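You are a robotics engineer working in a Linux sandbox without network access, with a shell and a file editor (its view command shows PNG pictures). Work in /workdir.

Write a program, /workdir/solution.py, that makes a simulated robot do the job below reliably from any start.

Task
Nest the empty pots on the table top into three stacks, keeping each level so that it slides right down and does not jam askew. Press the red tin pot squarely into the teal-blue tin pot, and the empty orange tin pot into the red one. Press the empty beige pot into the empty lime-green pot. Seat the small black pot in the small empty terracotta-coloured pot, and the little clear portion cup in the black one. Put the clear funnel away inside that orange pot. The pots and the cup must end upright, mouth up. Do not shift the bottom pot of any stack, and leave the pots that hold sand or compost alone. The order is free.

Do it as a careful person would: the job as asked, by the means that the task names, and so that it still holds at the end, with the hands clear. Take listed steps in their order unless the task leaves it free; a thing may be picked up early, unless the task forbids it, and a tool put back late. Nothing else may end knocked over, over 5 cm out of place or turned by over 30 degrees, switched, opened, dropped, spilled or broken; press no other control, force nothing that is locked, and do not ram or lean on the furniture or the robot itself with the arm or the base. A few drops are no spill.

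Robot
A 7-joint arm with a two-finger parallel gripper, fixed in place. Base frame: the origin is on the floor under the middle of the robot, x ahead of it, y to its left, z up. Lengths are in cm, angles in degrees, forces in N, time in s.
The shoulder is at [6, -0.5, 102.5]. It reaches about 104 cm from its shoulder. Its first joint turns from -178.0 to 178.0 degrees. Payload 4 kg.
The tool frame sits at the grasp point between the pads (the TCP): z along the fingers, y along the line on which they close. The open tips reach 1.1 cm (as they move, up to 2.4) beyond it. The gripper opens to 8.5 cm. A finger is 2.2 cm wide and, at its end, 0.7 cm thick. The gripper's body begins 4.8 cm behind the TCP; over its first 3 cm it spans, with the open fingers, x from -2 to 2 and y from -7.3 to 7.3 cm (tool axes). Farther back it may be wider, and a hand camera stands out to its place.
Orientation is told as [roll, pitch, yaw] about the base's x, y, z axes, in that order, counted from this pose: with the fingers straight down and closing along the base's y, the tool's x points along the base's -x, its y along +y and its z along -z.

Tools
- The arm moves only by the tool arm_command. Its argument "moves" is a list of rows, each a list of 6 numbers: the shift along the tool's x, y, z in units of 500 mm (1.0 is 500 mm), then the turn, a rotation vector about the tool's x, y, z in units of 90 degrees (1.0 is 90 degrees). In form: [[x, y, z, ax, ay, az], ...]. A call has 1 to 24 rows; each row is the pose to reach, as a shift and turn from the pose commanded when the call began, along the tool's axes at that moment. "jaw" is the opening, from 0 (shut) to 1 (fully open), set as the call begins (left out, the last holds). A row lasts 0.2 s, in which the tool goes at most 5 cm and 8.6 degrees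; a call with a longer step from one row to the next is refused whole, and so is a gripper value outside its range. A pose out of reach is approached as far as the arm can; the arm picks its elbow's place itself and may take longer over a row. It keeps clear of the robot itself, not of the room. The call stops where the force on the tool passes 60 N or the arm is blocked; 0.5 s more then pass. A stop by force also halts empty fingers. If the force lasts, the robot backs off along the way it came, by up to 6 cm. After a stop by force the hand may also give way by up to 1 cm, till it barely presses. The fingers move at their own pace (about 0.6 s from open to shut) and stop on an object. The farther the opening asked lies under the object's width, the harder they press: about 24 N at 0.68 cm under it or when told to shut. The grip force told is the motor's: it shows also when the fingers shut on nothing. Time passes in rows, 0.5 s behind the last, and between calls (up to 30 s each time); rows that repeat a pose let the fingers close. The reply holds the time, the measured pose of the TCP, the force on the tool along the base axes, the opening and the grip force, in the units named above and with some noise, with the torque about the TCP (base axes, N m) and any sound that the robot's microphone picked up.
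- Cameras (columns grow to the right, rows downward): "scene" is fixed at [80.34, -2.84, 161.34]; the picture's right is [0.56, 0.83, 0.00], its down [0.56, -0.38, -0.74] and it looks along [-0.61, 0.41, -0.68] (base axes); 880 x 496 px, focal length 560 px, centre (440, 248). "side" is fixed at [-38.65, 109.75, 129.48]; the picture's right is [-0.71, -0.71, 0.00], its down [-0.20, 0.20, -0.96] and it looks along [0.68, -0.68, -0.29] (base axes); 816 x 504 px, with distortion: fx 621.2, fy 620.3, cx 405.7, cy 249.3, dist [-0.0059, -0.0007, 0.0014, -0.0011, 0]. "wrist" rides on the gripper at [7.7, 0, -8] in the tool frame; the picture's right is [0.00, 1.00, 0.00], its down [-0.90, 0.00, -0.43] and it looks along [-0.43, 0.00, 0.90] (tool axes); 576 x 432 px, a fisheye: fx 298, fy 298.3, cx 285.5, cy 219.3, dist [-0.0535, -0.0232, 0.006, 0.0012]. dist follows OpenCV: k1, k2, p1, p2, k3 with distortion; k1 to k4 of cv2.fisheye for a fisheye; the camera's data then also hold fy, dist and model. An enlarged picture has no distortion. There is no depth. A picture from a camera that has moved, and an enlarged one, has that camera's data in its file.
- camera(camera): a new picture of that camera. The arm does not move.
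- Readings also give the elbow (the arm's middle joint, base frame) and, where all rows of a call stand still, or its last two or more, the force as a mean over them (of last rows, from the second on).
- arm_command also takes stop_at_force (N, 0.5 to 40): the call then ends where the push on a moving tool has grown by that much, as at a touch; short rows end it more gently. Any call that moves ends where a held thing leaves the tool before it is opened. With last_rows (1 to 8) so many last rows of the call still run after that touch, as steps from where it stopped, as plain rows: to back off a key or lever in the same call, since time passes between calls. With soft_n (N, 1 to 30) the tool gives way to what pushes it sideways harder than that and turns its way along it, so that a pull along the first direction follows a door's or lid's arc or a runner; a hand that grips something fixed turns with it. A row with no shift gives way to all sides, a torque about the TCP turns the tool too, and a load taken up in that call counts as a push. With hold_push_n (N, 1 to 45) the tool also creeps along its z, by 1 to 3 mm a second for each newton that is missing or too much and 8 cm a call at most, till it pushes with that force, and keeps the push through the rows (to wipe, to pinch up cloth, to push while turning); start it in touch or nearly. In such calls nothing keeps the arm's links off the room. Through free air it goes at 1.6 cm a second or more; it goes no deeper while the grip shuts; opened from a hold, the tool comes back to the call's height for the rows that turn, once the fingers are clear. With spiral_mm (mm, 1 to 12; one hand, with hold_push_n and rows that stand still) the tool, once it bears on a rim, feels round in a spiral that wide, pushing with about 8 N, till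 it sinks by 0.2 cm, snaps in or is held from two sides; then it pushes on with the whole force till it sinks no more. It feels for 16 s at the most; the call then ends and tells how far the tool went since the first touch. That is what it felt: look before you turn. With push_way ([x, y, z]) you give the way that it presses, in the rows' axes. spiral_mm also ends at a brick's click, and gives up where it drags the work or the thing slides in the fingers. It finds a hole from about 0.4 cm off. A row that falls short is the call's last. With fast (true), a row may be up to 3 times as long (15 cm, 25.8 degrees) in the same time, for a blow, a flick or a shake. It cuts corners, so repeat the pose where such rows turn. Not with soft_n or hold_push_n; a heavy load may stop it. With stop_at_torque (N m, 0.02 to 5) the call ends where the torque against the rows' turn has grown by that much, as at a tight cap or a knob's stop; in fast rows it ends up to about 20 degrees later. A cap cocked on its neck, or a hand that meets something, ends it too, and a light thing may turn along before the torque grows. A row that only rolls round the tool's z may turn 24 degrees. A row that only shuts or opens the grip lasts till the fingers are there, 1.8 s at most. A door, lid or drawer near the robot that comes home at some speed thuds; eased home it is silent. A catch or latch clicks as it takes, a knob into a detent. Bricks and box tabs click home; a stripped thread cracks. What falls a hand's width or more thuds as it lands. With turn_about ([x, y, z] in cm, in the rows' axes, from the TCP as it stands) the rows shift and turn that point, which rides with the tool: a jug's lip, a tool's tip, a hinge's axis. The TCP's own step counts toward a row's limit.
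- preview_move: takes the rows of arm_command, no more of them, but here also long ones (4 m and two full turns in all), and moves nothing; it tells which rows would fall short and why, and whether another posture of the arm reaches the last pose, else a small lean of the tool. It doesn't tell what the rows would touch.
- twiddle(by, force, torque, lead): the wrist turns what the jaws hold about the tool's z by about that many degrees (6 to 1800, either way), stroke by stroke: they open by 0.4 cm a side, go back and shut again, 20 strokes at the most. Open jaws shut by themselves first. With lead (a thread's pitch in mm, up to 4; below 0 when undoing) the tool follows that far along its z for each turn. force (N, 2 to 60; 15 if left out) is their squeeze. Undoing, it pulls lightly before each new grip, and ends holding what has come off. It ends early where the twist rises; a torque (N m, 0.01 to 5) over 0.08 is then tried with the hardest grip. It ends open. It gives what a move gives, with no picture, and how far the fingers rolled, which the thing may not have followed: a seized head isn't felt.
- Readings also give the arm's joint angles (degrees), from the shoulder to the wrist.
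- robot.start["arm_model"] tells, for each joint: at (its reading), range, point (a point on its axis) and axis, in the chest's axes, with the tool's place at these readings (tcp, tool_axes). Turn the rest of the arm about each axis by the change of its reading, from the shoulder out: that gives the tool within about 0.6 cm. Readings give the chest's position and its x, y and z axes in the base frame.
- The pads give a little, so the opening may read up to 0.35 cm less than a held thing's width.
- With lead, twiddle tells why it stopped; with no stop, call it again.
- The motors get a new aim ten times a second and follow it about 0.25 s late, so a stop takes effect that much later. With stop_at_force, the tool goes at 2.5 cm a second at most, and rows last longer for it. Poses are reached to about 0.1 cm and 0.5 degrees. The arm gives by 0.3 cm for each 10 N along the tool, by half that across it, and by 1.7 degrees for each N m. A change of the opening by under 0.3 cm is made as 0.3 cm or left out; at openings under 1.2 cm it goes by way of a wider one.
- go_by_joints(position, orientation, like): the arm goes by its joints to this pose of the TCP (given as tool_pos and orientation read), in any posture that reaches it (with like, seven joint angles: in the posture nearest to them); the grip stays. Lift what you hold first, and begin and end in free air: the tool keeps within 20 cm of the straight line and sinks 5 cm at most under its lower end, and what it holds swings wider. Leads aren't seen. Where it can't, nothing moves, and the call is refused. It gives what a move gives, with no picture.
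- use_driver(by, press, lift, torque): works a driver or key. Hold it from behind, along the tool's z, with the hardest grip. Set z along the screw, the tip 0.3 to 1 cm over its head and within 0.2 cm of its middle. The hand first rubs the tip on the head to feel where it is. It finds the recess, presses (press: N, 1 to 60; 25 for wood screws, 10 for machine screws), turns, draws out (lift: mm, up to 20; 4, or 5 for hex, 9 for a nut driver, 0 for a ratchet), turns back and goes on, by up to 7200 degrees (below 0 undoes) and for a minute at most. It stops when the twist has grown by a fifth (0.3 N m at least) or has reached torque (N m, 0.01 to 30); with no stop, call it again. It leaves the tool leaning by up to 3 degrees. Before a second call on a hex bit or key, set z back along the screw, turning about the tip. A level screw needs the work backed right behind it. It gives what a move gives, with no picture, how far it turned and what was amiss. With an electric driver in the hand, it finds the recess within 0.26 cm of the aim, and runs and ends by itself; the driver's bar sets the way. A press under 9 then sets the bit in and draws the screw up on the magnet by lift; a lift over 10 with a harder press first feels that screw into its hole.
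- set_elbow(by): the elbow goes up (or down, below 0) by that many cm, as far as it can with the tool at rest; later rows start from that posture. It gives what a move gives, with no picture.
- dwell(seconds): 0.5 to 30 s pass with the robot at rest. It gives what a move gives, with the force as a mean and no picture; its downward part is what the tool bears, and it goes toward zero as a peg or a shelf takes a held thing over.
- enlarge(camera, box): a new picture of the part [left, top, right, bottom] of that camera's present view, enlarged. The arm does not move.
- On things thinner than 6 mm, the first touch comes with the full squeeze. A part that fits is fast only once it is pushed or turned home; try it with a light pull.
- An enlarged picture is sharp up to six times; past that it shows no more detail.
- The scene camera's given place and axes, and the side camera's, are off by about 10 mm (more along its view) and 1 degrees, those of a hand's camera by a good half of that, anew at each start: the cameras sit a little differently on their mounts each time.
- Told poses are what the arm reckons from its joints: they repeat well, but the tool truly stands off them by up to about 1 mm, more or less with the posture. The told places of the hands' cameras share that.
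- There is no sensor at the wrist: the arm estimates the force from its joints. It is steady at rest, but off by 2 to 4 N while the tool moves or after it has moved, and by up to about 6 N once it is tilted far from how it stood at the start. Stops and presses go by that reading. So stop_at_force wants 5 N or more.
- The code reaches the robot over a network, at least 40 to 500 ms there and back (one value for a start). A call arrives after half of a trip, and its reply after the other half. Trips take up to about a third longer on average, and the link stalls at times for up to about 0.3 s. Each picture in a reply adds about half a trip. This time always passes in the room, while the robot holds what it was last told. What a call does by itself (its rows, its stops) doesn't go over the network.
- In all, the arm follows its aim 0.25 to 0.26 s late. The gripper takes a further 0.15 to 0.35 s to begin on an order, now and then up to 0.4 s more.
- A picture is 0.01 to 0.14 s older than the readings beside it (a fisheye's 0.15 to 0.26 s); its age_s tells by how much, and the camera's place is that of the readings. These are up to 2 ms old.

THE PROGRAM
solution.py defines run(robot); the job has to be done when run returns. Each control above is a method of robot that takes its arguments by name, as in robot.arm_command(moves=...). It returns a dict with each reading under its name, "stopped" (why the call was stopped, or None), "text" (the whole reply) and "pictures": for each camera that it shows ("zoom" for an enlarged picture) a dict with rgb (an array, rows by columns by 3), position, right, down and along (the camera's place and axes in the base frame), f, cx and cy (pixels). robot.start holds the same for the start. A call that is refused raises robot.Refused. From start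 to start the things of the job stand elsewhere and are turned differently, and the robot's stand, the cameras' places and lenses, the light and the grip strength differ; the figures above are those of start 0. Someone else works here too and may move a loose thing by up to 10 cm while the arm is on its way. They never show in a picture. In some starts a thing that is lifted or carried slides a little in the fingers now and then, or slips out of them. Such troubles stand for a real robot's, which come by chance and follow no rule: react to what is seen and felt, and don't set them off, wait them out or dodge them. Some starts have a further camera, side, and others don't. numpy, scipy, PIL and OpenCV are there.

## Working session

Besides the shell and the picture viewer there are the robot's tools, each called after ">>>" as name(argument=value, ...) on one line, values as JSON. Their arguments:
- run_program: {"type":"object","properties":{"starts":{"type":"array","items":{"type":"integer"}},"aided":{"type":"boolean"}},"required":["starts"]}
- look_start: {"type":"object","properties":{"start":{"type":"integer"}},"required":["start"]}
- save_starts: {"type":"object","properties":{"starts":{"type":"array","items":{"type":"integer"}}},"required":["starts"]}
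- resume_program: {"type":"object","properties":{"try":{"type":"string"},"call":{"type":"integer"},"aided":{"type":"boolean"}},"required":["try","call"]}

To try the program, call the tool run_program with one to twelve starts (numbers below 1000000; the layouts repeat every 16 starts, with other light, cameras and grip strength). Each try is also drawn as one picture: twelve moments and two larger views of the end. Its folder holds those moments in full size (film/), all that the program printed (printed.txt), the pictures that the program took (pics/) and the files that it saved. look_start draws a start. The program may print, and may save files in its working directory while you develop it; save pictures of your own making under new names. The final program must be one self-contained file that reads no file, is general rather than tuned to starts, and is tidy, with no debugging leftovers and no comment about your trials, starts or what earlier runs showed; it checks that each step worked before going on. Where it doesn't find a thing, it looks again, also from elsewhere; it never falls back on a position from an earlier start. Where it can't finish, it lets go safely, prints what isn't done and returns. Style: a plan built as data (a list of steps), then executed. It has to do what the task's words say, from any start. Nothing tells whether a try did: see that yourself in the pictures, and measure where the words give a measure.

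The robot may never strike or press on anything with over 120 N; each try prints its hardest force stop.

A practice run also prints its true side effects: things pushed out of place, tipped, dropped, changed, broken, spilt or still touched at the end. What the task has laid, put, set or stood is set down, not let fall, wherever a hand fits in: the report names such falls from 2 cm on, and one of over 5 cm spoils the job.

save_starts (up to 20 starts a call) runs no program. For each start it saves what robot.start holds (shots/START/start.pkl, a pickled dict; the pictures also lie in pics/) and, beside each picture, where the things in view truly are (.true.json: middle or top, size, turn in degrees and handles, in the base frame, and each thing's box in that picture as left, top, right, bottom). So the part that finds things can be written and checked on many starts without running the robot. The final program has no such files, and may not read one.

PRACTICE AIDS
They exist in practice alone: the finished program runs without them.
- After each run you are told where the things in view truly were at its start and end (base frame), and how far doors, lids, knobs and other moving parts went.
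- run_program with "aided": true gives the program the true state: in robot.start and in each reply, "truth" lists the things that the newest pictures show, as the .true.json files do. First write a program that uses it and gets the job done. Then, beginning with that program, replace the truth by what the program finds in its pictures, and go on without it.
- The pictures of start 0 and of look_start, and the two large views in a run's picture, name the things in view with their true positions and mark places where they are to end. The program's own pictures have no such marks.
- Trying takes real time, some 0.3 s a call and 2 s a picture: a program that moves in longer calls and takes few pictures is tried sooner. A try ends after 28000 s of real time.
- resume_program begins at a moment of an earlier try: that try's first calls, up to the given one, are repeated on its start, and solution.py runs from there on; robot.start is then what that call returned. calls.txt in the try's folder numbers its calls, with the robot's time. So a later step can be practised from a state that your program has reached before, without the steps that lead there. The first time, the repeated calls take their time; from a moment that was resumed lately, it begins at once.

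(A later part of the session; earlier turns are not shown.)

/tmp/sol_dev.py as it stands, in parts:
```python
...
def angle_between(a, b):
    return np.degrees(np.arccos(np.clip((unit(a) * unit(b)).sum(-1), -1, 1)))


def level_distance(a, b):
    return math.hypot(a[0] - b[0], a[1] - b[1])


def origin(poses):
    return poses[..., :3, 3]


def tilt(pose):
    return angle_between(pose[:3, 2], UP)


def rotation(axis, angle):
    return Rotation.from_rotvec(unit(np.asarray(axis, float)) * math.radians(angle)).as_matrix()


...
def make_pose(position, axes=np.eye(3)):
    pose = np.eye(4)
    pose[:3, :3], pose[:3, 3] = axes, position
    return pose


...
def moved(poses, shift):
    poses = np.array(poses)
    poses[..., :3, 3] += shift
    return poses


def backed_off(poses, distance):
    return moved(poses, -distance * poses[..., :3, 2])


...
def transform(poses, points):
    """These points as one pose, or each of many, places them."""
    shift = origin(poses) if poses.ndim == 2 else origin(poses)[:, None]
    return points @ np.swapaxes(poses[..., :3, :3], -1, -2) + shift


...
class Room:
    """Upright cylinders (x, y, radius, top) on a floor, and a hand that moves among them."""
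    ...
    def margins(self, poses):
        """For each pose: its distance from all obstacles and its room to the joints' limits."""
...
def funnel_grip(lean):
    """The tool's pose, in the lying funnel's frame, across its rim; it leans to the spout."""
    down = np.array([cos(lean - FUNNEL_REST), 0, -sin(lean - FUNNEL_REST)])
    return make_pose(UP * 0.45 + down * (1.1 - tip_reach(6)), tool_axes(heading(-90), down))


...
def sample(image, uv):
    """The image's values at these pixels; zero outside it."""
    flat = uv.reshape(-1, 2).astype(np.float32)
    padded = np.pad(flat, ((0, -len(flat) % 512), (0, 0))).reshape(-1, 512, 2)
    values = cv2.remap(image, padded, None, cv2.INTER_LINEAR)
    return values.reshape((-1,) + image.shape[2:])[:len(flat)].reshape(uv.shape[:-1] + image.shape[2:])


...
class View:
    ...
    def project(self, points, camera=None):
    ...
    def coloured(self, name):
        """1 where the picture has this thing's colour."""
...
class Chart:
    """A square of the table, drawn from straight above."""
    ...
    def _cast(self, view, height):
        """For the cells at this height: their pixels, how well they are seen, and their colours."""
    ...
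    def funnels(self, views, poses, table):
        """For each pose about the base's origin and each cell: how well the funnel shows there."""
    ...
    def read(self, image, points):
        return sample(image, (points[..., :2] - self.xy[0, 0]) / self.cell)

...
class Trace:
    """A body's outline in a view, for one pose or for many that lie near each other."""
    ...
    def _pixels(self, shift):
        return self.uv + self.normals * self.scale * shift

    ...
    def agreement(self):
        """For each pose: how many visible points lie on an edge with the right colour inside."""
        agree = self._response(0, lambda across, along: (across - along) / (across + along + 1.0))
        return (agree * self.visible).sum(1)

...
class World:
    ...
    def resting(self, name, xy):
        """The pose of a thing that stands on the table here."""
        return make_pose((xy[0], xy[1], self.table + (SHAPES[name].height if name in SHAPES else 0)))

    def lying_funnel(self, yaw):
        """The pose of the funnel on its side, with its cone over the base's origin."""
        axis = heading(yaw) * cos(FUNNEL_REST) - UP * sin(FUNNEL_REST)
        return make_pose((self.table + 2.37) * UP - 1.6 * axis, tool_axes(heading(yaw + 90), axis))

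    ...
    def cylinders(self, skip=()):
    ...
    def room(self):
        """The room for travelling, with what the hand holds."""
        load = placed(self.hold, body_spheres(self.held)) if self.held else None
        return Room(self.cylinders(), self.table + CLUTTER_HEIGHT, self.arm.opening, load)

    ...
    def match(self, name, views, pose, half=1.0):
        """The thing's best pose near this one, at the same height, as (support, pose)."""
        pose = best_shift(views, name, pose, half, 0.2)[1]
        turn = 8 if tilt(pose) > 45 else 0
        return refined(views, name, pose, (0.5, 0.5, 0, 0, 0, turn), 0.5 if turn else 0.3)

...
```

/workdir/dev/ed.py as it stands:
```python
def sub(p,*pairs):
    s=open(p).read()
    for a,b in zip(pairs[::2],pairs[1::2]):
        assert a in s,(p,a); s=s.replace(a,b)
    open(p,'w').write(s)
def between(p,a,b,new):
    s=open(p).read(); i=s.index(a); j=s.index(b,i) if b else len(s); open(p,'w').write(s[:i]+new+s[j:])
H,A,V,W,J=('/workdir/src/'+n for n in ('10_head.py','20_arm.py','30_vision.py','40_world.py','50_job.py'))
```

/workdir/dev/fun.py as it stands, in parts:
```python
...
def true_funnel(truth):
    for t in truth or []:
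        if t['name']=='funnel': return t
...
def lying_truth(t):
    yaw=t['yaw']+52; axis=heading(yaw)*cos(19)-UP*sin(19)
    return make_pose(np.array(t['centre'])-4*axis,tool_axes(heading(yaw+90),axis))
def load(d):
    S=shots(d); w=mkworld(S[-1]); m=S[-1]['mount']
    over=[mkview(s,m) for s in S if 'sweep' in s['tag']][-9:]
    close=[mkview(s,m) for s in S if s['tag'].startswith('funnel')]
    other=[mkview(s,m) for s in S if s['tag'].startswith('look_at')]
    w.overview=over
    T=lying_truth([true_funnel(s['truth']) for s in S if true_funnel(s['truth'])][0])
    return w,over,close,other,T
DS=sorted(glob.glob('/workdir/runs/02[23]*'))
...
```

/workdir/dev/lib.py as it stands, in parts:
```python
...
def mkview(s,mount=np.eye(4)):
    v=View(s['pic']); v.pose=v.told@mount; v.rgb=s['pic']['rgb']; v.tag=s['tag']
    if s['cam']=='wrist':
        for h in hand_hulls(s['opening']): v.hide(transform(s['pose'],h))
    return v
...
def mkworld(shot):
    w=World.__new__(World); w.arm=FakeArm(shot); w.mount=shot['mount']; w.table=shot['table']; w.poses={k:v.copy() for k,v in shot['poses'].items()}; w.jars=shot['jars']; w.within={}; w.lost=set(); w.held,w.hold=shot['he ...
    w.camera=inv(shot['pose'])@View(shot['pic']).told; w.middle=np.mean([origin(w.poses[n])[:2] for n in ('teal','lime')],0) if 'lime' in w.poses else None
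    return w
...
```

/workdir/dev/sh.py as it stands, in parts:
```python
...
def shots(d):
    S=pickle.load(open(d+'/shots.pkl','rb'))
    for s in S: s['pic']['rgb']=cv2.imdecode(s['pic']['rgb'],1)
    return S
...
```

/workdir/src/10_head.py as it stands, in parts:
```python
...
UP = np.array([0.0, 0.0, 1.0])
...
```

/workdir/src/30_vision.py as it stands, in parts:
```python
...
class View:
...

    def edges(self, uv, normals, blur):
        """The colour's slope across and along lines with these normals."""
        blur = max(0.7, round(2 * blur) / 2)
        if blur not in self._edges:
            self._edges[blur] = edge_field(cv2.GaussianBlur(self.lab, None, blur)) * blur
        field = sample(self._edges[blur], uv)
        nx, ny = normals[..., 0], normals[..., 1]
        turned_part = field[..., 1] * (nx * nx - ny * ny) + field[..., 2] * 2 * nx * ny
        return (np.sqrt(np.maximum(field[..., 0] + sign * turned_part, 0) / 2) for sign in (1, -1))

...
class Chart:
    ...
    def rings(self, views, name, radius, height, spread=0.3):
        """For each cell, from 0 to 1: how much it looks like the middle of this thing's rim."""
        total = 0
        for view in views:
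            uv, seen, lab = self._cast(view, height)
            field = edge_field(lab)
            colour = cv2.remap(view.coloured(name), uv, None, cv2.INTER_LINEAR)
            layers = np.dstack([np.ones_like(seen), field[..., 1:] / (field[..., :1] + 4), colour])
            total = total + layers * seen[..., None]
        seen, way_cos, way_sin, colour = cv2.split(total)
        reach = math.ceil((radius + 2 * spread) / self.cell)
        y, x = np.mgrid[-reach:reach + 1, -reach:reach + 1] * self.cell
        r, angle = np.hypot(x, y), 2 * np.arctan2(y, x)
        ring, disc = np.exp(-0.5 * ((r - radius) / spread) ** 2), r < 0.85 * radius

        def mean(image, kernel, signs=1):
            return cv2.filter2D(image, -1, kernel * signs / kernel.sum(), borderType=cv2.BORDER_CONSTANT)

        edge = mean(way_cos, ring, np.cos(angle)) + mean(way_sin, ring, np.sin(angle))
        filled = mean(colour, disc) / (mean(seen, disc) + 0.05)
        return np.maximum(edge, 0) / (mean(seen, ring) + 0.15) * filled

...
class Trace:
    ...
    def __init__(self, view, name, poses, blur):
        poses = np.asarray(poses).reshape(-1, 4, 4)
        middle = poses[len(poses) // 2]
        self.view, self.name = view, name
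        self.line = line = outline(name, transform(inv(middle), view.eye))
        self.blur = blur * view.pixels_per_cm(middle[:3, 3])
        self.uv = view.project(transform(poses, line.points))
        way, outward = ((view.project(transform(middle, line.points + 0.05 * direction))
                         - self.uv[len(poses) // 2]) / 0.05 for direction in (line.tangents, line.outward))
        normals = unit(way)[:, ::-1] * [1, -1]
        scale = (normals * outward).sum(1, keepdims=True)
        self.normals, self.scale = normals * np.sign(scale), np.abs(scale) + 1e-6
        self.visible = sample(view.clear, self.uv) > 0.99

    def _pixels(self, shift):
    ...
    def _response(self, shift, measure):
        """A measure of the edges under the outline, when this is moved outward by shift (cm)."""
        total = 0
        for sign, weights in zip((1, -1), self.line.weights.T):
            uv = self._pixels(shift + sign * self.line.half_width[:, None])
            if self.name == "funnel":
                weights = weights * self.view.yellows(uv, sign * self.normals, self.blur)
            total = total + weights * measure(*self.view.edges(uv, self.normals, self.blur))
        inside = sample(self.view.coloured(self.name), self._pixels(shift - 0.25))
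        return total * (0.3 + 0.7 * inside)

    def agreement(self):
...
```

View /workdir/runs/025_start34/z.png

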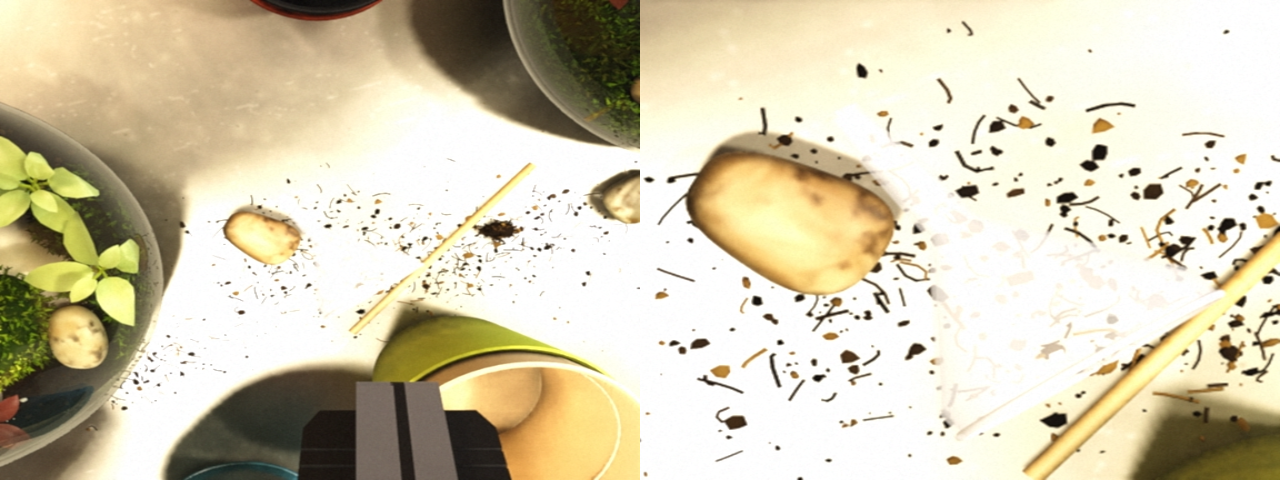

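```bash
cd /workdir && cat > /tmp/t.py <<'EOF'
exec(open('/workdir/dev/fun.py').read())
for d in sorted(glob.glob('runs/024*'))+sorted(glob.glob('runs/011*'))+['runs/010_start0']:
    S=shots(d); out=[]
    for i,s in enumerate(S):
        if 'find_within:funnel' in s['tag']:
            v=mkview(s,s['mount']); m=origin(s['poses']['orange']); ch=Chart(m,4.2,0.15); disc=norm(ch.xy-m[:2],axis=2)<4.2
            uv=v.project(np.dstack([ch.xy,np.full(disc.shape,m[2]-12)]))[disc]; sat=sample(v.hsv,uv)[:,1]
            t=true_funnel(s['truth']); isin=bool(t and level_distance(t['centre'],m)<4)
            out.append((isin,np.percentile(sat,[5,15,30,80]),round(angle_between(v.eye-m,UP))))
    for o in out[:2]: print(d,*o)
EOF
python3 /tmp/t.py
cat > /tmp/t2.py <<'EOF'
exec(open('/workdir/dev/fun.py').read())
def mk(glare):
  def _yellowing(self, views, height):
        total = weight = 0
        for view in views:
            _, seen, lab = self._cast(view, height)
            light, a, b = cv2.split(lab)
            seen *= (seen > 0.2) & (light > 25) & (light<glare) & (abs(a) < 14) & (abs(b - 7) < 20)
            slope = np.dstack([cv2.Sobel(b, cv2.CV_32F, *order) / 8 for order in ((1, 0), (0, 1))])
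            total = total + slope / (norm(slope, axis=2, keepdims=True) + 0.5) * seen[..., None]
            weight = weight + seen
        return total / (weight[..., None] + 1)
  return _yellowing
for d in sorted(glob.glob('runs/024*')):
    S=shots(d); k=min(i for i,s in enumerate(S) if 'locate:funnel' in s['tag']); w=mkworld(S[k]); w.poses.pop('funnel')
    T=lying_truth([true_funnel(s['truth']) for s in S[k-9:] if true_funnel(s['truth'])][0])
    V=[mkview(s,S[k]['mount']) for s in S[:k]]
    for nm,views in (('sweep',V[-9:]),('survey',V[:17]),('before',V[:-9]),('all',V)):
        o=[]
        for glare in (101,96,90):
            Chart._yellowing=mk(glare); ch=Chart(w.middle,45,0.3); ways=[w.resting('funnel',(0,0))]+[w.lying_funnel(y) for y in range(0,360,10)]
            sc=ch.funnels(views,ways,w.table).max(0); sc*=norm(ch.xy-SHOULDER[:2],axis=2)<REACH
            for x,y,r,_ in w.cylinders(): sc*=norm(ch.xy-(x,y),axis=2)>r+1
            near=norm(ch.xy-transform(T,1.6*UP)[:2],axis=2)
            o.append(f"{sc[near<1].max():.2f}/{sc[near>4].max():.2f}")
        print(d[-2:],nm,len(views),*o,flush=True)
EOF
python3 /tmp/t2.py
```

```text
runs/024_start34 False [0.87 0.89 0.9  0.93] 1
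runs/024_start34 False [0.84 0.87 0.89 0.92] 1
runs/024_start37 False [0.64 0.71 0.79 0.9 ] 1
runs/024_start37 False [0.69 0.74 0.81 0.91] 2
runs/024_start39 False [0.68 0.74 0.82 0.91] 1
runs/024_start39 False [0.68 0.74 0.82 0.91] 1
runs/024_start42 True [0.11 0.22 0.49 0.92] 1
runs/024_start42 True [0.11 0.23 0.49 0.92] 1
runs/011_start0 True [0.04 0.09 0.15 0.89] 1
runs/011_start15 False [0.81 0.83 0.87 0.93] 1
runs/011_start15 False [0.8  0.84 0.87 0.93] 1
runs/011_start9 False [0.71 0.76 0.82 0.9 ] 2
runs/011_start9 False [0.9  0.91 0.92 0.95] 2
runs/010_start0 False [0.66 0.72 0.8  0.91] 1
runs/010_start0 False [0.71 0.78 0.85 0.92] 1
34 sweep 9 0.31/0.37 0.53/0.34 0.37/0.33
34 survey 17 0.30/0.41 0.55/0.39 0.45/0.41
34 before 50 0.33/0.38 0.59/0.43 0.53/0.46
34 all 59 0.33/0.40 0.65/0.39 0.60/0.41
37 sweep 9 0.58/0.42 0.57/0.40 0.56/0.37
37 survey 17 0.47/0.38 0.45/0.36 0.50/0.37
37 before 47 0.55/0.43 0.54/0.46 0.60/0.48
37 all 56 0.58/0.46 0.57/0.46 0.62/0.47
39 sweep 9 0.53/0.36 0.53/0.36 0.54/0.36
39 survey 17 0.62/0.42 0.62/0.42 0.62/0.42
39 before 55 0.56/0.40 0.56/0.40 0.57/0.40
39 all 64 0.58/0.41 0.58/0.41 0.59/0.41
42 sweep 9 0.49/0.38 0.49/0.37 0.51/0.39
42 survey 17 0.57/0.40 0.57/0.39 0.58/0.39
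42 before 46 0.62/0.41 0.62/0.42 0.61/0.43
42 all 55 0.61/0.42 0.61/0.43 0.61/0.44
```

```bash
cd /workdir && cat > /tmp/e.py <<'EOF'
exec(open('/workdir/dev/ed.py').read())
sub(V,'''    def edges(self, uv, normals, blur):''','''    @functools.cached_property
    def pale(self):
        """1 where clear plastic can show: on the pale table, but not in its glare."""
        light, a, b = cv2.split(cv2.blur(self.lab, (3, 3)))
        return self.clear * ((25 < light) & (light < 96) & (abs(a) < 14) & (abs(b - 7) < 20))

    def edges(self, uv, normals, blur):''',
'''            _, seen, lab = self._cast(view, height)
            light, a, b = cv2.split(lab)
            seen *= (seen > 0.2) & (light > 25) & (abs(a) < 14) & (abs(b - 7) < 20)
            slope = np.dstack([cv2.Sobel(b, cv2.CV_32F, *order) / 8 for order in ((1, 0), (0, 1))])
''','''            uv, seen, lab = self._cast(view, height)
            seen *= (seen > 0.2) * cv2.remap(view.pale, uv, None, cv2.INTER_LINEAR)
            slope = np.dstack([cv2.Sobel(lab[..., 2], cv2.CV_32F, *order) / 8 for order in ((1, 0), (0, 1))])
''',
'''        self.visible = sample(view.clear, self.uv) > 0.99
''','''        self.visible = sample(view.pale if name == "funnel" else view.clear, self.uv) > 0.99
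''',
'''        inside = sample(self.view.coloured(self.name), self._pixels(shift - 0.25))
        return total * (0.3 + 0.7 * inside)''','''        if self.name == "funnel":
            return total
        colour = self.view.coloured(self.name)
        if self.name == "beige":    # its rim is often lit white
            colour = np.maximum(colour, self.view.coloured("cup"))
        return total * (0.3 + 0.7 * sample(colour, self._pixels(shift - 0.25)))''')
EOF
python3 /tmp/e.py; cat > /tmp/t.py <<'EOF'
exec(open('/workdir/dev/fun.py').read())
def sums(v,poses): t=Trace(v,'funnel',poses,0.05); return np.array([t.agreement(),t.visible.sum(1)])
cases=[]
for d in DS[2::2]:
    w,over,close,other,T=load(d); cases.append((d,w,close,T))
for d,sel in (('runs/024_start37',[56,57,58]),('runs/024_start42',[55,56,57]),('runs/024_start34',[65,66,67]),('runs/024_start37',range(59,71)),('runs/024_start42',range(58,70))):
    S=shots(d); w=mkworld(S[sel[0]]); t=[true_funnel(S[i]['truth']) for i in sel if true_funnel(S[i]['truth'])][0]
    T=make_pose(np.array(t['centre'])-4*UP) if t['tilt']>170 else lying_truth(t)
    cases.append((d,w,[mkview(S[i],S[i]['mount']) for i in sel],T))
for d,w,V,T in cases:
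    sc,P=w.match('funnel',V,T); r=np.array([sums(v,P)[:,0] for v in V])
    print(d[-2:],'lying' if tilt(T)>45 else 'stand',f"{sc:.2f} err {level_distance(origin(P),origin(T)):.2f}",' '.join(f"{a/(n+8):.2f}/{n:.0f}@{angle_between(v.eye-origin(T),UP):.0f}" for (a,n),v in zip(r,V)))
    f=np.zeros((2,3)); st=np.arange(-2,2.1,0.3); c=transform(T,1.6*UP)[:2]
    for cx,cy in itertools.product((-8,-4,0,4,8),repeat=2):
        for yaw in list(range(0,360,20))+[None]:
            base=moved(w.lying_funnel(yaw) if yaw is not None else w.resting('funnel',(0,0)),(c[0]+cx,c[1]+cy,0))
            if cx==cy==0 and angle_between(base[:3,2],T[:3,2])<25: continue
            poses=np.array([moved(base,(x,y,0)) for x in st for y in st]); s=[sums(v,poses) for v in V[:3]]
            for i,ss in enumerate((s[0],s[0]+s[1])):
                f[i]=np.maximum(f[i],[(ss[0]/(ss[1]+k)).max() for k in (8,25,50)])
    print('     false 1 view',f[0],'2 views',f[1],flush=True)
EOF
python3 /tmp/t.py
```

```text
19 lying 0.28 err 0.05 0.30/78@44 0.27/73@35 0.39/78@37 0.09/78@26
     false 1 view [0.26 0.16 0.11] 2 views [0.2  0.14 0.11]
21 lying 0.33 err 0.28 0.34/64@35 0.30/59@46 0.31/69@19 0.10/13@27
     false 1 view [0.24 0.14 0.09] 2 views [0.23 0.13 0.09]
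26 lying 0.36 err 0.11 0.31/78@46 0.35/53@36 0.27/58@46 0.40/51@20
     false 1 view [0.26 0.17 0.12] 2 views [0.21 0.13 0.11]
31 lying 0.32 err 0.06 0.33/78@44 0.09/72@38 0.34/78@36 0.43/78@9
     false 1 view [0.2  0.14 0.11] 2 views [0.2  0.12 0.09]
37 lying 0.31 err 0.03 0.26/69@0 0.22/33@36 0.35/78@50
     false 1 view [0.37 0.19 0.13] 2 views [0.22 0.14 0.1 ]
42 lying 0.28 err 0.07 0.29/78@3 0.16/78@36 0.35/78@49
     false 1 view [0.26 0.16 0.11] 2 views [0.24 0.17 0.12]
34 lying 0.15 err 0.23 0.15/9@43 0.07/5@39 0.00/0@37
     false 1 view [0.36 0.18 0.11] 2 views [0.32 0.17 0.11]
37 stand 0.11 err 0.09 0.29/78@35 0.21/78@37 0.25/78@37 0.00/0@36 0.17/75@35 0.00/78@37 -0.03/77@37 0.00/78@35 0.01/37@30 0.05/64@28 -0.02/54@42 0.00/0@34
     false 1 view [0.26 0.14 0.09] 2 views [0.18 0.11 0.07]
42 stand 0.29 err 0.03 0.32/78@32 0.32/78@37 0.28/78@37 0.06/78@35 0.34/78@34 0.26/78@32 0.36/78@32 0.30/78@37 0.05/58@18 0.25/78@35 0.35/77@34 0.14/40@18
     false 1 view [0.18 0.12 0.09] 2 views [0.16 0.13 0.11]
```

```bash
cd /workdir && cat > /tmp/t.py <<'EOF'
exec(open('/workdir/dev/fun.py').read())
S=shots('runs/024_start39'); k=min(i for i,s in enumerate(S) if 'locate:funnel' in s['tag'])+3; w=mkworld(S[k])
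print({n:np.round(origin(p),1).tolist() for n,p in w.poses.items()},w.lost)
for k in (k,len(S)-1):
  w=mkworld(S[k]); F=w.poses['funnel']; room=Room(w.cylinders(skip=['funnel']),-math.inf,7.6); print(origin(F),origin(w.poses['lime']),origin(w.poses['beige']))
  for lean in (12,24,36,48):
    o=[]
    for roll in (-25,0,25):
        P=F@make_pose(0,rotation(UP,roll))@funnel_grip(lean); g,r=room.margins([P,backed_off(P,7),moved(P,7*UP)]); o.append(f"{g} {r.min():.1f}")
    print(lean,*o,sep=' | ')
i=[i for i,s in enumerate(S) if 'locate:funnel' in s['tag']][:2]
cv2.imwrite('v/a.png',np.hstack([bgr(S[j]) for j in i]))
EOF
python3 /tmp/t.py; grep -n "lime\|beige" runs/024_start39/log.txt | sed -n '22,40p' | cut -c1-160
```

```text
{'teal': [29.7, 29.8, 98.3], 'red': [29.6, 29.9, 102.2], 'orange': [29.8, 29.9, 104.4], 'lime': [35.4, 45.2, 96.1], 'beige': [35.7, 45.8, 95.7], 'terracotta': [15.7, 65.8, 91.3], 'black': [15.7, 66.0, 93.6], 'cup': [15.7, 65.8, 91.9], 'funnel': [27.8, 49.5, 88.0]} set()
[27.84 49.49 88.  ] [35.43 45.18 96.11] [35.75 45.84 95.71]
12 | [-2.3  -1.96  0.67] 2.4 | [1.27 3.48 2.87] 11.7 | [1.17 1.49 2.37] -8.3
24 | [-4.14 -4.37 -1.65] 5.6 | [1.75 1.64 2.91] 9.1 | [ 1.76 -2.18  2.42] -8.9
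36 | [-5.41 -4.48 -3.37] 4.6 | [0.36 0.01 2.94] 7.0 | [-0.53 -6.11  1.86] -9.3
48 | [-4.85 -5.45 -2.68] 2.9 | [-0.76 -1.3   1.59] 5.4 | [-3.62 -9.16 -0.48] -9.5
[27.24 49.52 88.  ] [33.53 48.85 96.11] [33.56 48.82 98.6 ]
12 | [-2.85 -2.57  0.25] 2.6 | [-1.53  0.96 -0.42] 11.5 | [-2.47  1.33 -1.13] -8.4
24 | [-4.14 -4.89 -1.99] 5.7 | [-0.5   1.14 -0.38] 8.9 | [-1.08 -2.45 -1.08] -9.0
36 | [-4.98 -4.3  -3.4 ] 4.4 | [-0.33 -0.5  -0.33] 6.9 | [-1.02 -6.37 -1.02] -9.4
48 | [-4.85 -5.73 -2.68] 2.7 | [-1.26 -1.73 -0.26] 5.2 | [-3.74 -8.91 -0.94] -9.7
138: 615.5 #80     nested beige 2 0.36 shift [-0.16, -0.01, 0.44] err [-0.06, 0.08, 0.15] tilt 1.5/1
139: 615.5 #80    within beige True [0.33, 0.28] rise 2.64 off 0.16 err [-0.06, 0.08, 0.15] tilt 1.5/1
141: 623.2 #81      track beige 1 False [0.25, 0.27] [35.27, 45.16, 98.75] err [-0.06, 0.08, 0.15] tilt 1.5/1
142: 623.2 #81       locate beige
143: 626.8 #82        track beige 1 False [0.17, 0.17] [35.27, 45.16, 98.75] err [-0.06, 0.08, 0.15] tilt 1.5/1
144: 630.0 #83        track beige 2 False [0.24, 0.25] [35.27, 45.16, 98.75] err [-0.06, 0.08, 0.15] tilt 1.5/1
145: 634.0 #84        track beige 3 False [0.25, 0.25] [35.27, 45.16, 98.75] err [-0.06, 0.08, 0.15] tilt 1.5/1
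147: 676.0 #93     RECOVER <run_path>.StepFailed: the beige pot is not to be seen
148: 689.3 #95     nested beige 2 0.3 shift [-0.14, -0.14, 0.32] err [-0.12, -0.03, 0.03] tilt 1.5/1
149: 689.3 #95    within beige True [0.28, 0.25] rise 2.52 off 0.2 err [-0.12, -0.03, 0.03] tilt 1.5/1
151: 695.8 #96      track beige 1 False [0.23, 0.25] [35.29, 45.04, 98.63] err [-0.12, -0.03, 0.03] tilt 1.5/1
152: 695.8 #96       locate beige
153: 699.3 #97        track beige 1 False [0.18, 0.18] [35.29, 45.04, 98.63] err [-0.12, -0.03, 0.03] tilt 1.5/1
154: 702.3 #98        track beige 2 False [0.29, 0.29] [35.29, 45.04, 98.63] err [-0.12, -0.03, 0.03] tilt 1.5/1
155: 705.7 #99        track beige 3 False [0.25, 0.25] [35.29, 45.04, 98.63] err [-0.12, -0.03, 0.03] tilt 1.5/1
157: 749.4 #108    RECOVER <run_path>.StepFailed: the beige pot is not to be seen
158: 761.8 #110    nested beige 2 0.29 shift [-0.14, -0.16, 0.31] err [-0.13, -0.02, 0.02] tilt 1.7/1
159: 761.8 #110   within beige False [0.27, 0.24] rise 2.52 off 0.2 err [-0.12, -0.03, 0.03] tilt 1.5/1
160: 763.8 #110       locate beige
```

View /workdir/v/a.png

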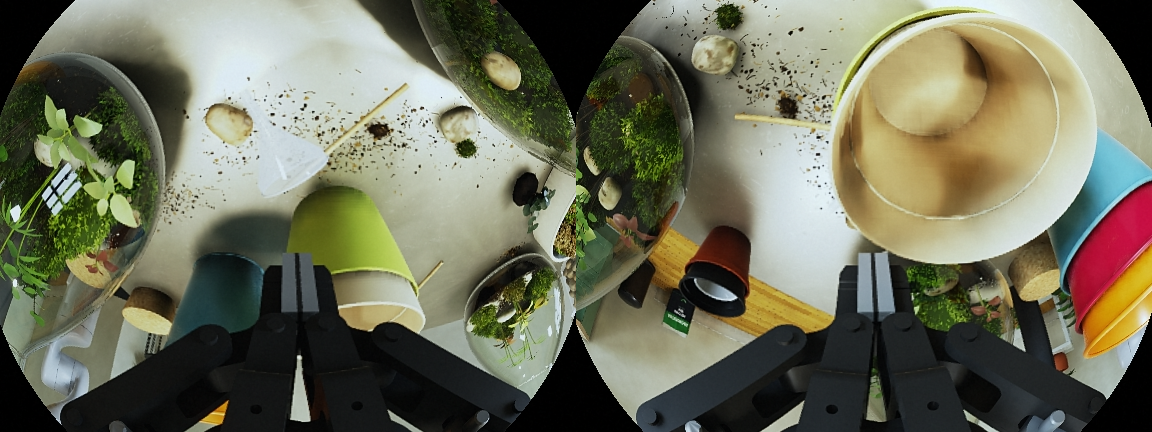

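```bash
cd /workdir && sed -n '160,182p' runs/024_start39/log.txt | cut -c1-170; grep -n "!!" runs/024_start*/log.txt | cut -c1-150 | head -20; grep -B8 "met something" runs/024_start34/log.txt | cut -c1-170
```

```text
 763.8 #110       locate beige
 767.3 #111        track beige 1 True [0.31, 0.32] [35.28, 45.13, 98.63] err [-0.12, -0.07, 0.03] tilt 0.0/1
 767.3 #111      pose to take it score 9.4 of 195 at [30.43, 47.93, 99.26] tilt 7.5
 770.6 #112      track beige 1 True [0.34, 0.33] [35.31, 45.01, 98.63] err [-0.09, -0.19, 0.03] tilt 0.0/1
 776.5 #113     track beige 1 True [0.47] [35.37, 45.22, 98.63] err [-0.03, 0.02, 0.03] tilt 0.0/1
 778.8 #113    grasp z 99.3 F [0.2, -0.2, 1.4] w 0.53 24.2 
 782.2 #114    held 0.38 [-0.2, 0.0, 0.2] 0.0 err [-0.04, -0.29, -0.13] tilt 0.2/2
 782.2 #114   take z 106.22 F [-0.2, -0.8, -1.5] w 0.53 24.5 err [-0.04, -0.29, -0.13] tilt 0.2/2
 782.2 #114    pose to put it in score 5.73 of 20 at [30.65, 48.17, 99.14] tilt 7.5
 786.2 #115     held 0.36 [-0.03, 0.0, 0.1] 1.0 err [-0.12, -0.42, -0.24] tilt 0.8/2
 786.2 #115     track lime 1 False [0.21, 0.21] [35.43, 45.18, 96.11] err [0.03, -0.42, -9.49] tilt 0.0/1
 789.0 #115     !! arm_command  ['thud'] [-0.7, -1.2, 0.8]
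 790.3 #116     held 0.26 [0.0, 0.0, 0.0] 0.0 err [-0.09, -0.45, -0.19] tilt 1.0/2
 790.3 #116     track lime 1 True [0.05, 0.47, 0.14] [33.55, 48.77, 96.11] err [0.05, -0.13, 0.11] tilt 0.0/0
 790.3 #116    pose to put it in score 5.73 of 19 at [28.77, 51.76, 99.24] tilt 7.57
 794.4 #117     held 0.4 [0.03, 0.0, -0.1] 1.0 err [-0.08, -0.28, -0.21] tilt 1.0/3
 794.4 #117     track lime 1 True [0.49] [33.53, 48.85, 96.11] err [0.03, -0.05, 0.11] tilt 0.0/0
 795.9 #117   carry_to z 109.04 F [0.1, -0.2, 0.6] w 0.53 24.2 err [-0.09, -0.24, -0.08] tilt 0.1/2
 804.0 #117   lower z 99.33 F [0.3, -0.5, 4.5] w 0.53 24.0 err [-0.03, -0.23, -0.17] tilt 0.3/1
 806.6 #117   pressed z 99.18 F [-0.6, -1.6, 17.6] w 0.55 24.4 err [-0.02, -0.21, -0.31] tilt 0.6/1
 809.4 #117    opened z 99.2 F [0.5, -1.1, 2.7] w 1.8 0.0 err [-0.07, -0.13, -0.27] tilt 0.7/1
 821.3 #119    nested beige 2 0.33 shift [0.02, -0.04, 0.29] err [-0.14, -0.14, -0.1] tilt 0.5/1
 821.3 #119   within beige True [0.23, 0.04] rise 2.49 off 0.04 err [-0.14, -0.14, -0.1] tilt 0.5/1
runs/024_start34/log.txt:19: 131.1 #17      !! arm_command   [-0.1, 0.1, 2.0]
runs/024_start34/log.txt:20: 132.6 #17      !! arm_command   [-0.3, -1.0, 2.1]
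runs/024_start34/log.txt:53: 260.1 #30     !! arm_command   [-0.8, 1.4, 4.3]
runs/024_start34/log.txt:54: 261.8 #30     !! arm_command   [-0.2, 1.7, 3.5]
runs/024_start34/log.txt:72: 323.6 #36     !! arm_command   [1.4, -1.0, 2.9]
runs/024_start34/log.txt:107: 458.0 #48     !! arm_command   [-0.6, 0.1, 2.8]
runs/024_start34/log.txt:108: 459.5 #48     !! arm_command   [-0.2, -0.7, 3.3]
runs/024_start37/log.txt:44: 201.8 #27     !! arm_command   [0.8, 2.9, 1.5]
runs/024_start37/log.txt:45: 203.0 #27     !! arm_command   [0.7, 0.8, -0.2]
runs/024_start39/log.txt:171: 789.0 #115     !! arm_command  ['thud'] [-0.7, -1.2, 0.8]
           terracotta [12.59, 69.91, 91.34] err [-0.01, 0.01, 0.14] tilt 0.0/0 
           black [61.44, 36.15, 91.34] err [-0.06, 0.05, 0.14] tilt 0.0/0
 117.3 #16   jars [[4.22, 45.54], [30.32, 77.34], [71.42, 52.44], [64.22, 74.34]]
 117.3 #16    == STEP press the red pot into the teal-blue one
 122.6 #16       pose to take it score 11.46 of 234 at [42.14, 35.36, 97.98] tilt 6.8
 126.4 #17       track red 1 True [0.61] [47.36, 38.44, 98.54] err [-0.14, 0.04, 0.14] tilt 0.0/0
 131.1 #17      !! arm_command   [-0.1, 0.1, 2.0]
 132.6 #17      !! arm_command   [-0.3, -1.0, 2.1]
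 132.6 #17     RECOVER <run_path>.StepFailed: the fingers met something on the way in
```

```bash
cd /workdir && awk '$2>=125 && $2<=150' runs/024_start34/calls.txt | cut -c1-220; awk '$1>=125 && $1<=135' runs/024_start34/joints.txt | cut -c1-200; sed -n '22,34p' runs/024_start34/log.txt | cut -c1-160; sed -n '50,56p' runs/024_start34/log.txt | cut -c1-160;  sed -n '42,48p' runs/024_start37/log.txt | cut -c1-160
```

```text
61 125.0 s arm_command
62 126.4 s dwell
63 126.8 s camera
64 128.4 s arm_command
65 131.1 s arm_command
66 132.6 s arm_command
67 134.5 s dwell
68 136.2 s arm_command
69 138.2 s arm_command
70 141.2 s arm_command
71 142.5 s dwell
72 143.0 s camera
73 148.1 s arm_command
74 149.4 s arm_command
125.0 arm_command  j [47.0, 21.8, 2.3, 80.8, 0.7, 70.8, 75.0] az 46 off [0.2, -0.1, -0.0] room 8.4
128.4 arm_command  j [48.5, 22.2, 4.6, 82.0, -0.3, 69.2, 75.8] az 46 off [-0.2, 0.2, -0.0] room 8.7
131.1 arm_command  j [48.6, 23.3, 4.4, 83.9, 0.2, 66.3, 75.3] az 46 off [-0.2, 0.2, 0.0] room 9.2
132.6 arm_command  j [48.5, 23.3, 4.3, 83.9, 0.3, 66.4, 75.3] az 46 off [-0.2, 0.2, 0.0] room 9.2
 150.7 #19     nested red 2 0.21 shift [13.36, 9.16, -0.41] err [-3.99, 1.61, 3.47] tilt 6.1/0
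 150.7 #19    within red False [0.14, 0.21] rise 0.2 off 21.93 err [4.66, -2.56, 0.14] tilt 0.0/0
 153.2 #19        locate red
 158.6 #20         track red 1 True [0.08, 0.71, 0.11, 0.1] [42.66, 41.03, 98.54] err [-0.04, 0.03, 0.14] tilt 0.0/0
 158.6 #20       pose to take it score 11.46 of 215 at [48.65, 39.98, 97.98] tilt 6.8
 163.0 #21       track red 1 True [0.62] [42.68, 41.12, 98.54] err [-0.02, 0.12, 0.14] tilt 0.0/0
 171.0 #22      track red 1 True [0.63] [42.72, 41.08, 98.54] err [0.02, 0.08, 0.14] tilt 0.0/0
 173.7 #22     grasp z 97.93 F [0.3, 1.1, 2.4] w 0.29 38.1 
 177.7 #23     held 0.61 [-0.2, 0.0, -0.0] 1.0 err [0.11, 0.17, 0.08] tilt 1.0/1
 177.7 #23    take z 104.94 F [0.4, 0.8, -0.3] w 0.29 38.4 err [0.11, 0.17, 0.08] tilt 1.0/1
 177.7 #23     pose to put it in score 5.73 of 21 at [32.06, 32.41, 101.68] tilt 6.87
 184.6 #24      held 0.61 [0.0, 0.0, 0.0] 0.0 err [0.07, 0.15, 0.05] tilt 0.3/1
 184.6 #24      track teal 1 True [0.49] [26.23, 33.44, 98.34] err [0.03, 0.24, 0.14] tilt 0.0/0
 247.7 #30      held 0.5 [0.0, 0.0, -0.1] 0.0 err [0.02, 0.02, 0.23] tilt 0.2/1
 247.7 #30      track red 1 True [0.56] [26.16, 33.39, 102.24] err [-0.05, -0.02, 0.14] tilt 1.3/0
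 249.7 #30    carry_to z 117.56 F [-0.3, 0.9, -0.7] w 0.36 38.8 err [-0.01, 0.12, 0.15] tilt 0.2/1
 260.1 #30     !! arm_command   [-0.8, 1.4, 4.3]
 261.8 #30     !! arm_command   [-0.2, 1.7, 3.5]
 261.8 #30    lower z 105.69 F [-0.2, 1.7, 3.5] w 0.36 39.0 err [0.12, 0.09, 0.05] tilt 0.2/0
 264.7 #30    pressed z 105.51 F [0.9, 0.1, 16.0] w 0.36 38.9 err [0.24, 0.12, -0.02] tilt 0.2/1
 190.7 #27      track red 1 True [0.5] [22.54, 36.69, 102.23] err [0.05, -0.08, 0.13] tilt 1.0/0
 192.2 #27    carry_to z 117.76 F [0.9, 0.0, -0.2] w 0.29 23.8 err [-0.02, -0.07, -0.06] tilt 0.1/1
 201.8 #27     !! arm_command   [0.8, 2.9, 1.5]
 203.0 #27     !! arm_command   [0.7, 0.8, -0.2]
 203.0 #27    lower z 106.19 F [0.7, 0.8, -0.2] w 0.29 23.2 err [0.15, -0.22, 0.55] tilt 0.1/0
 205.7 #27    pressed z 105.95 F [2.1, -0.4, 16.1] w 0.33 23.1 err [0.19, -0.16, 0.41] tilt 0.4/1
 207.9 #27     opened z 105.97 F [0.7, 2.7, 0.0] w 1.79 0.0 err [0.14, -0.16, 0.44] tilt 0.4/0
```

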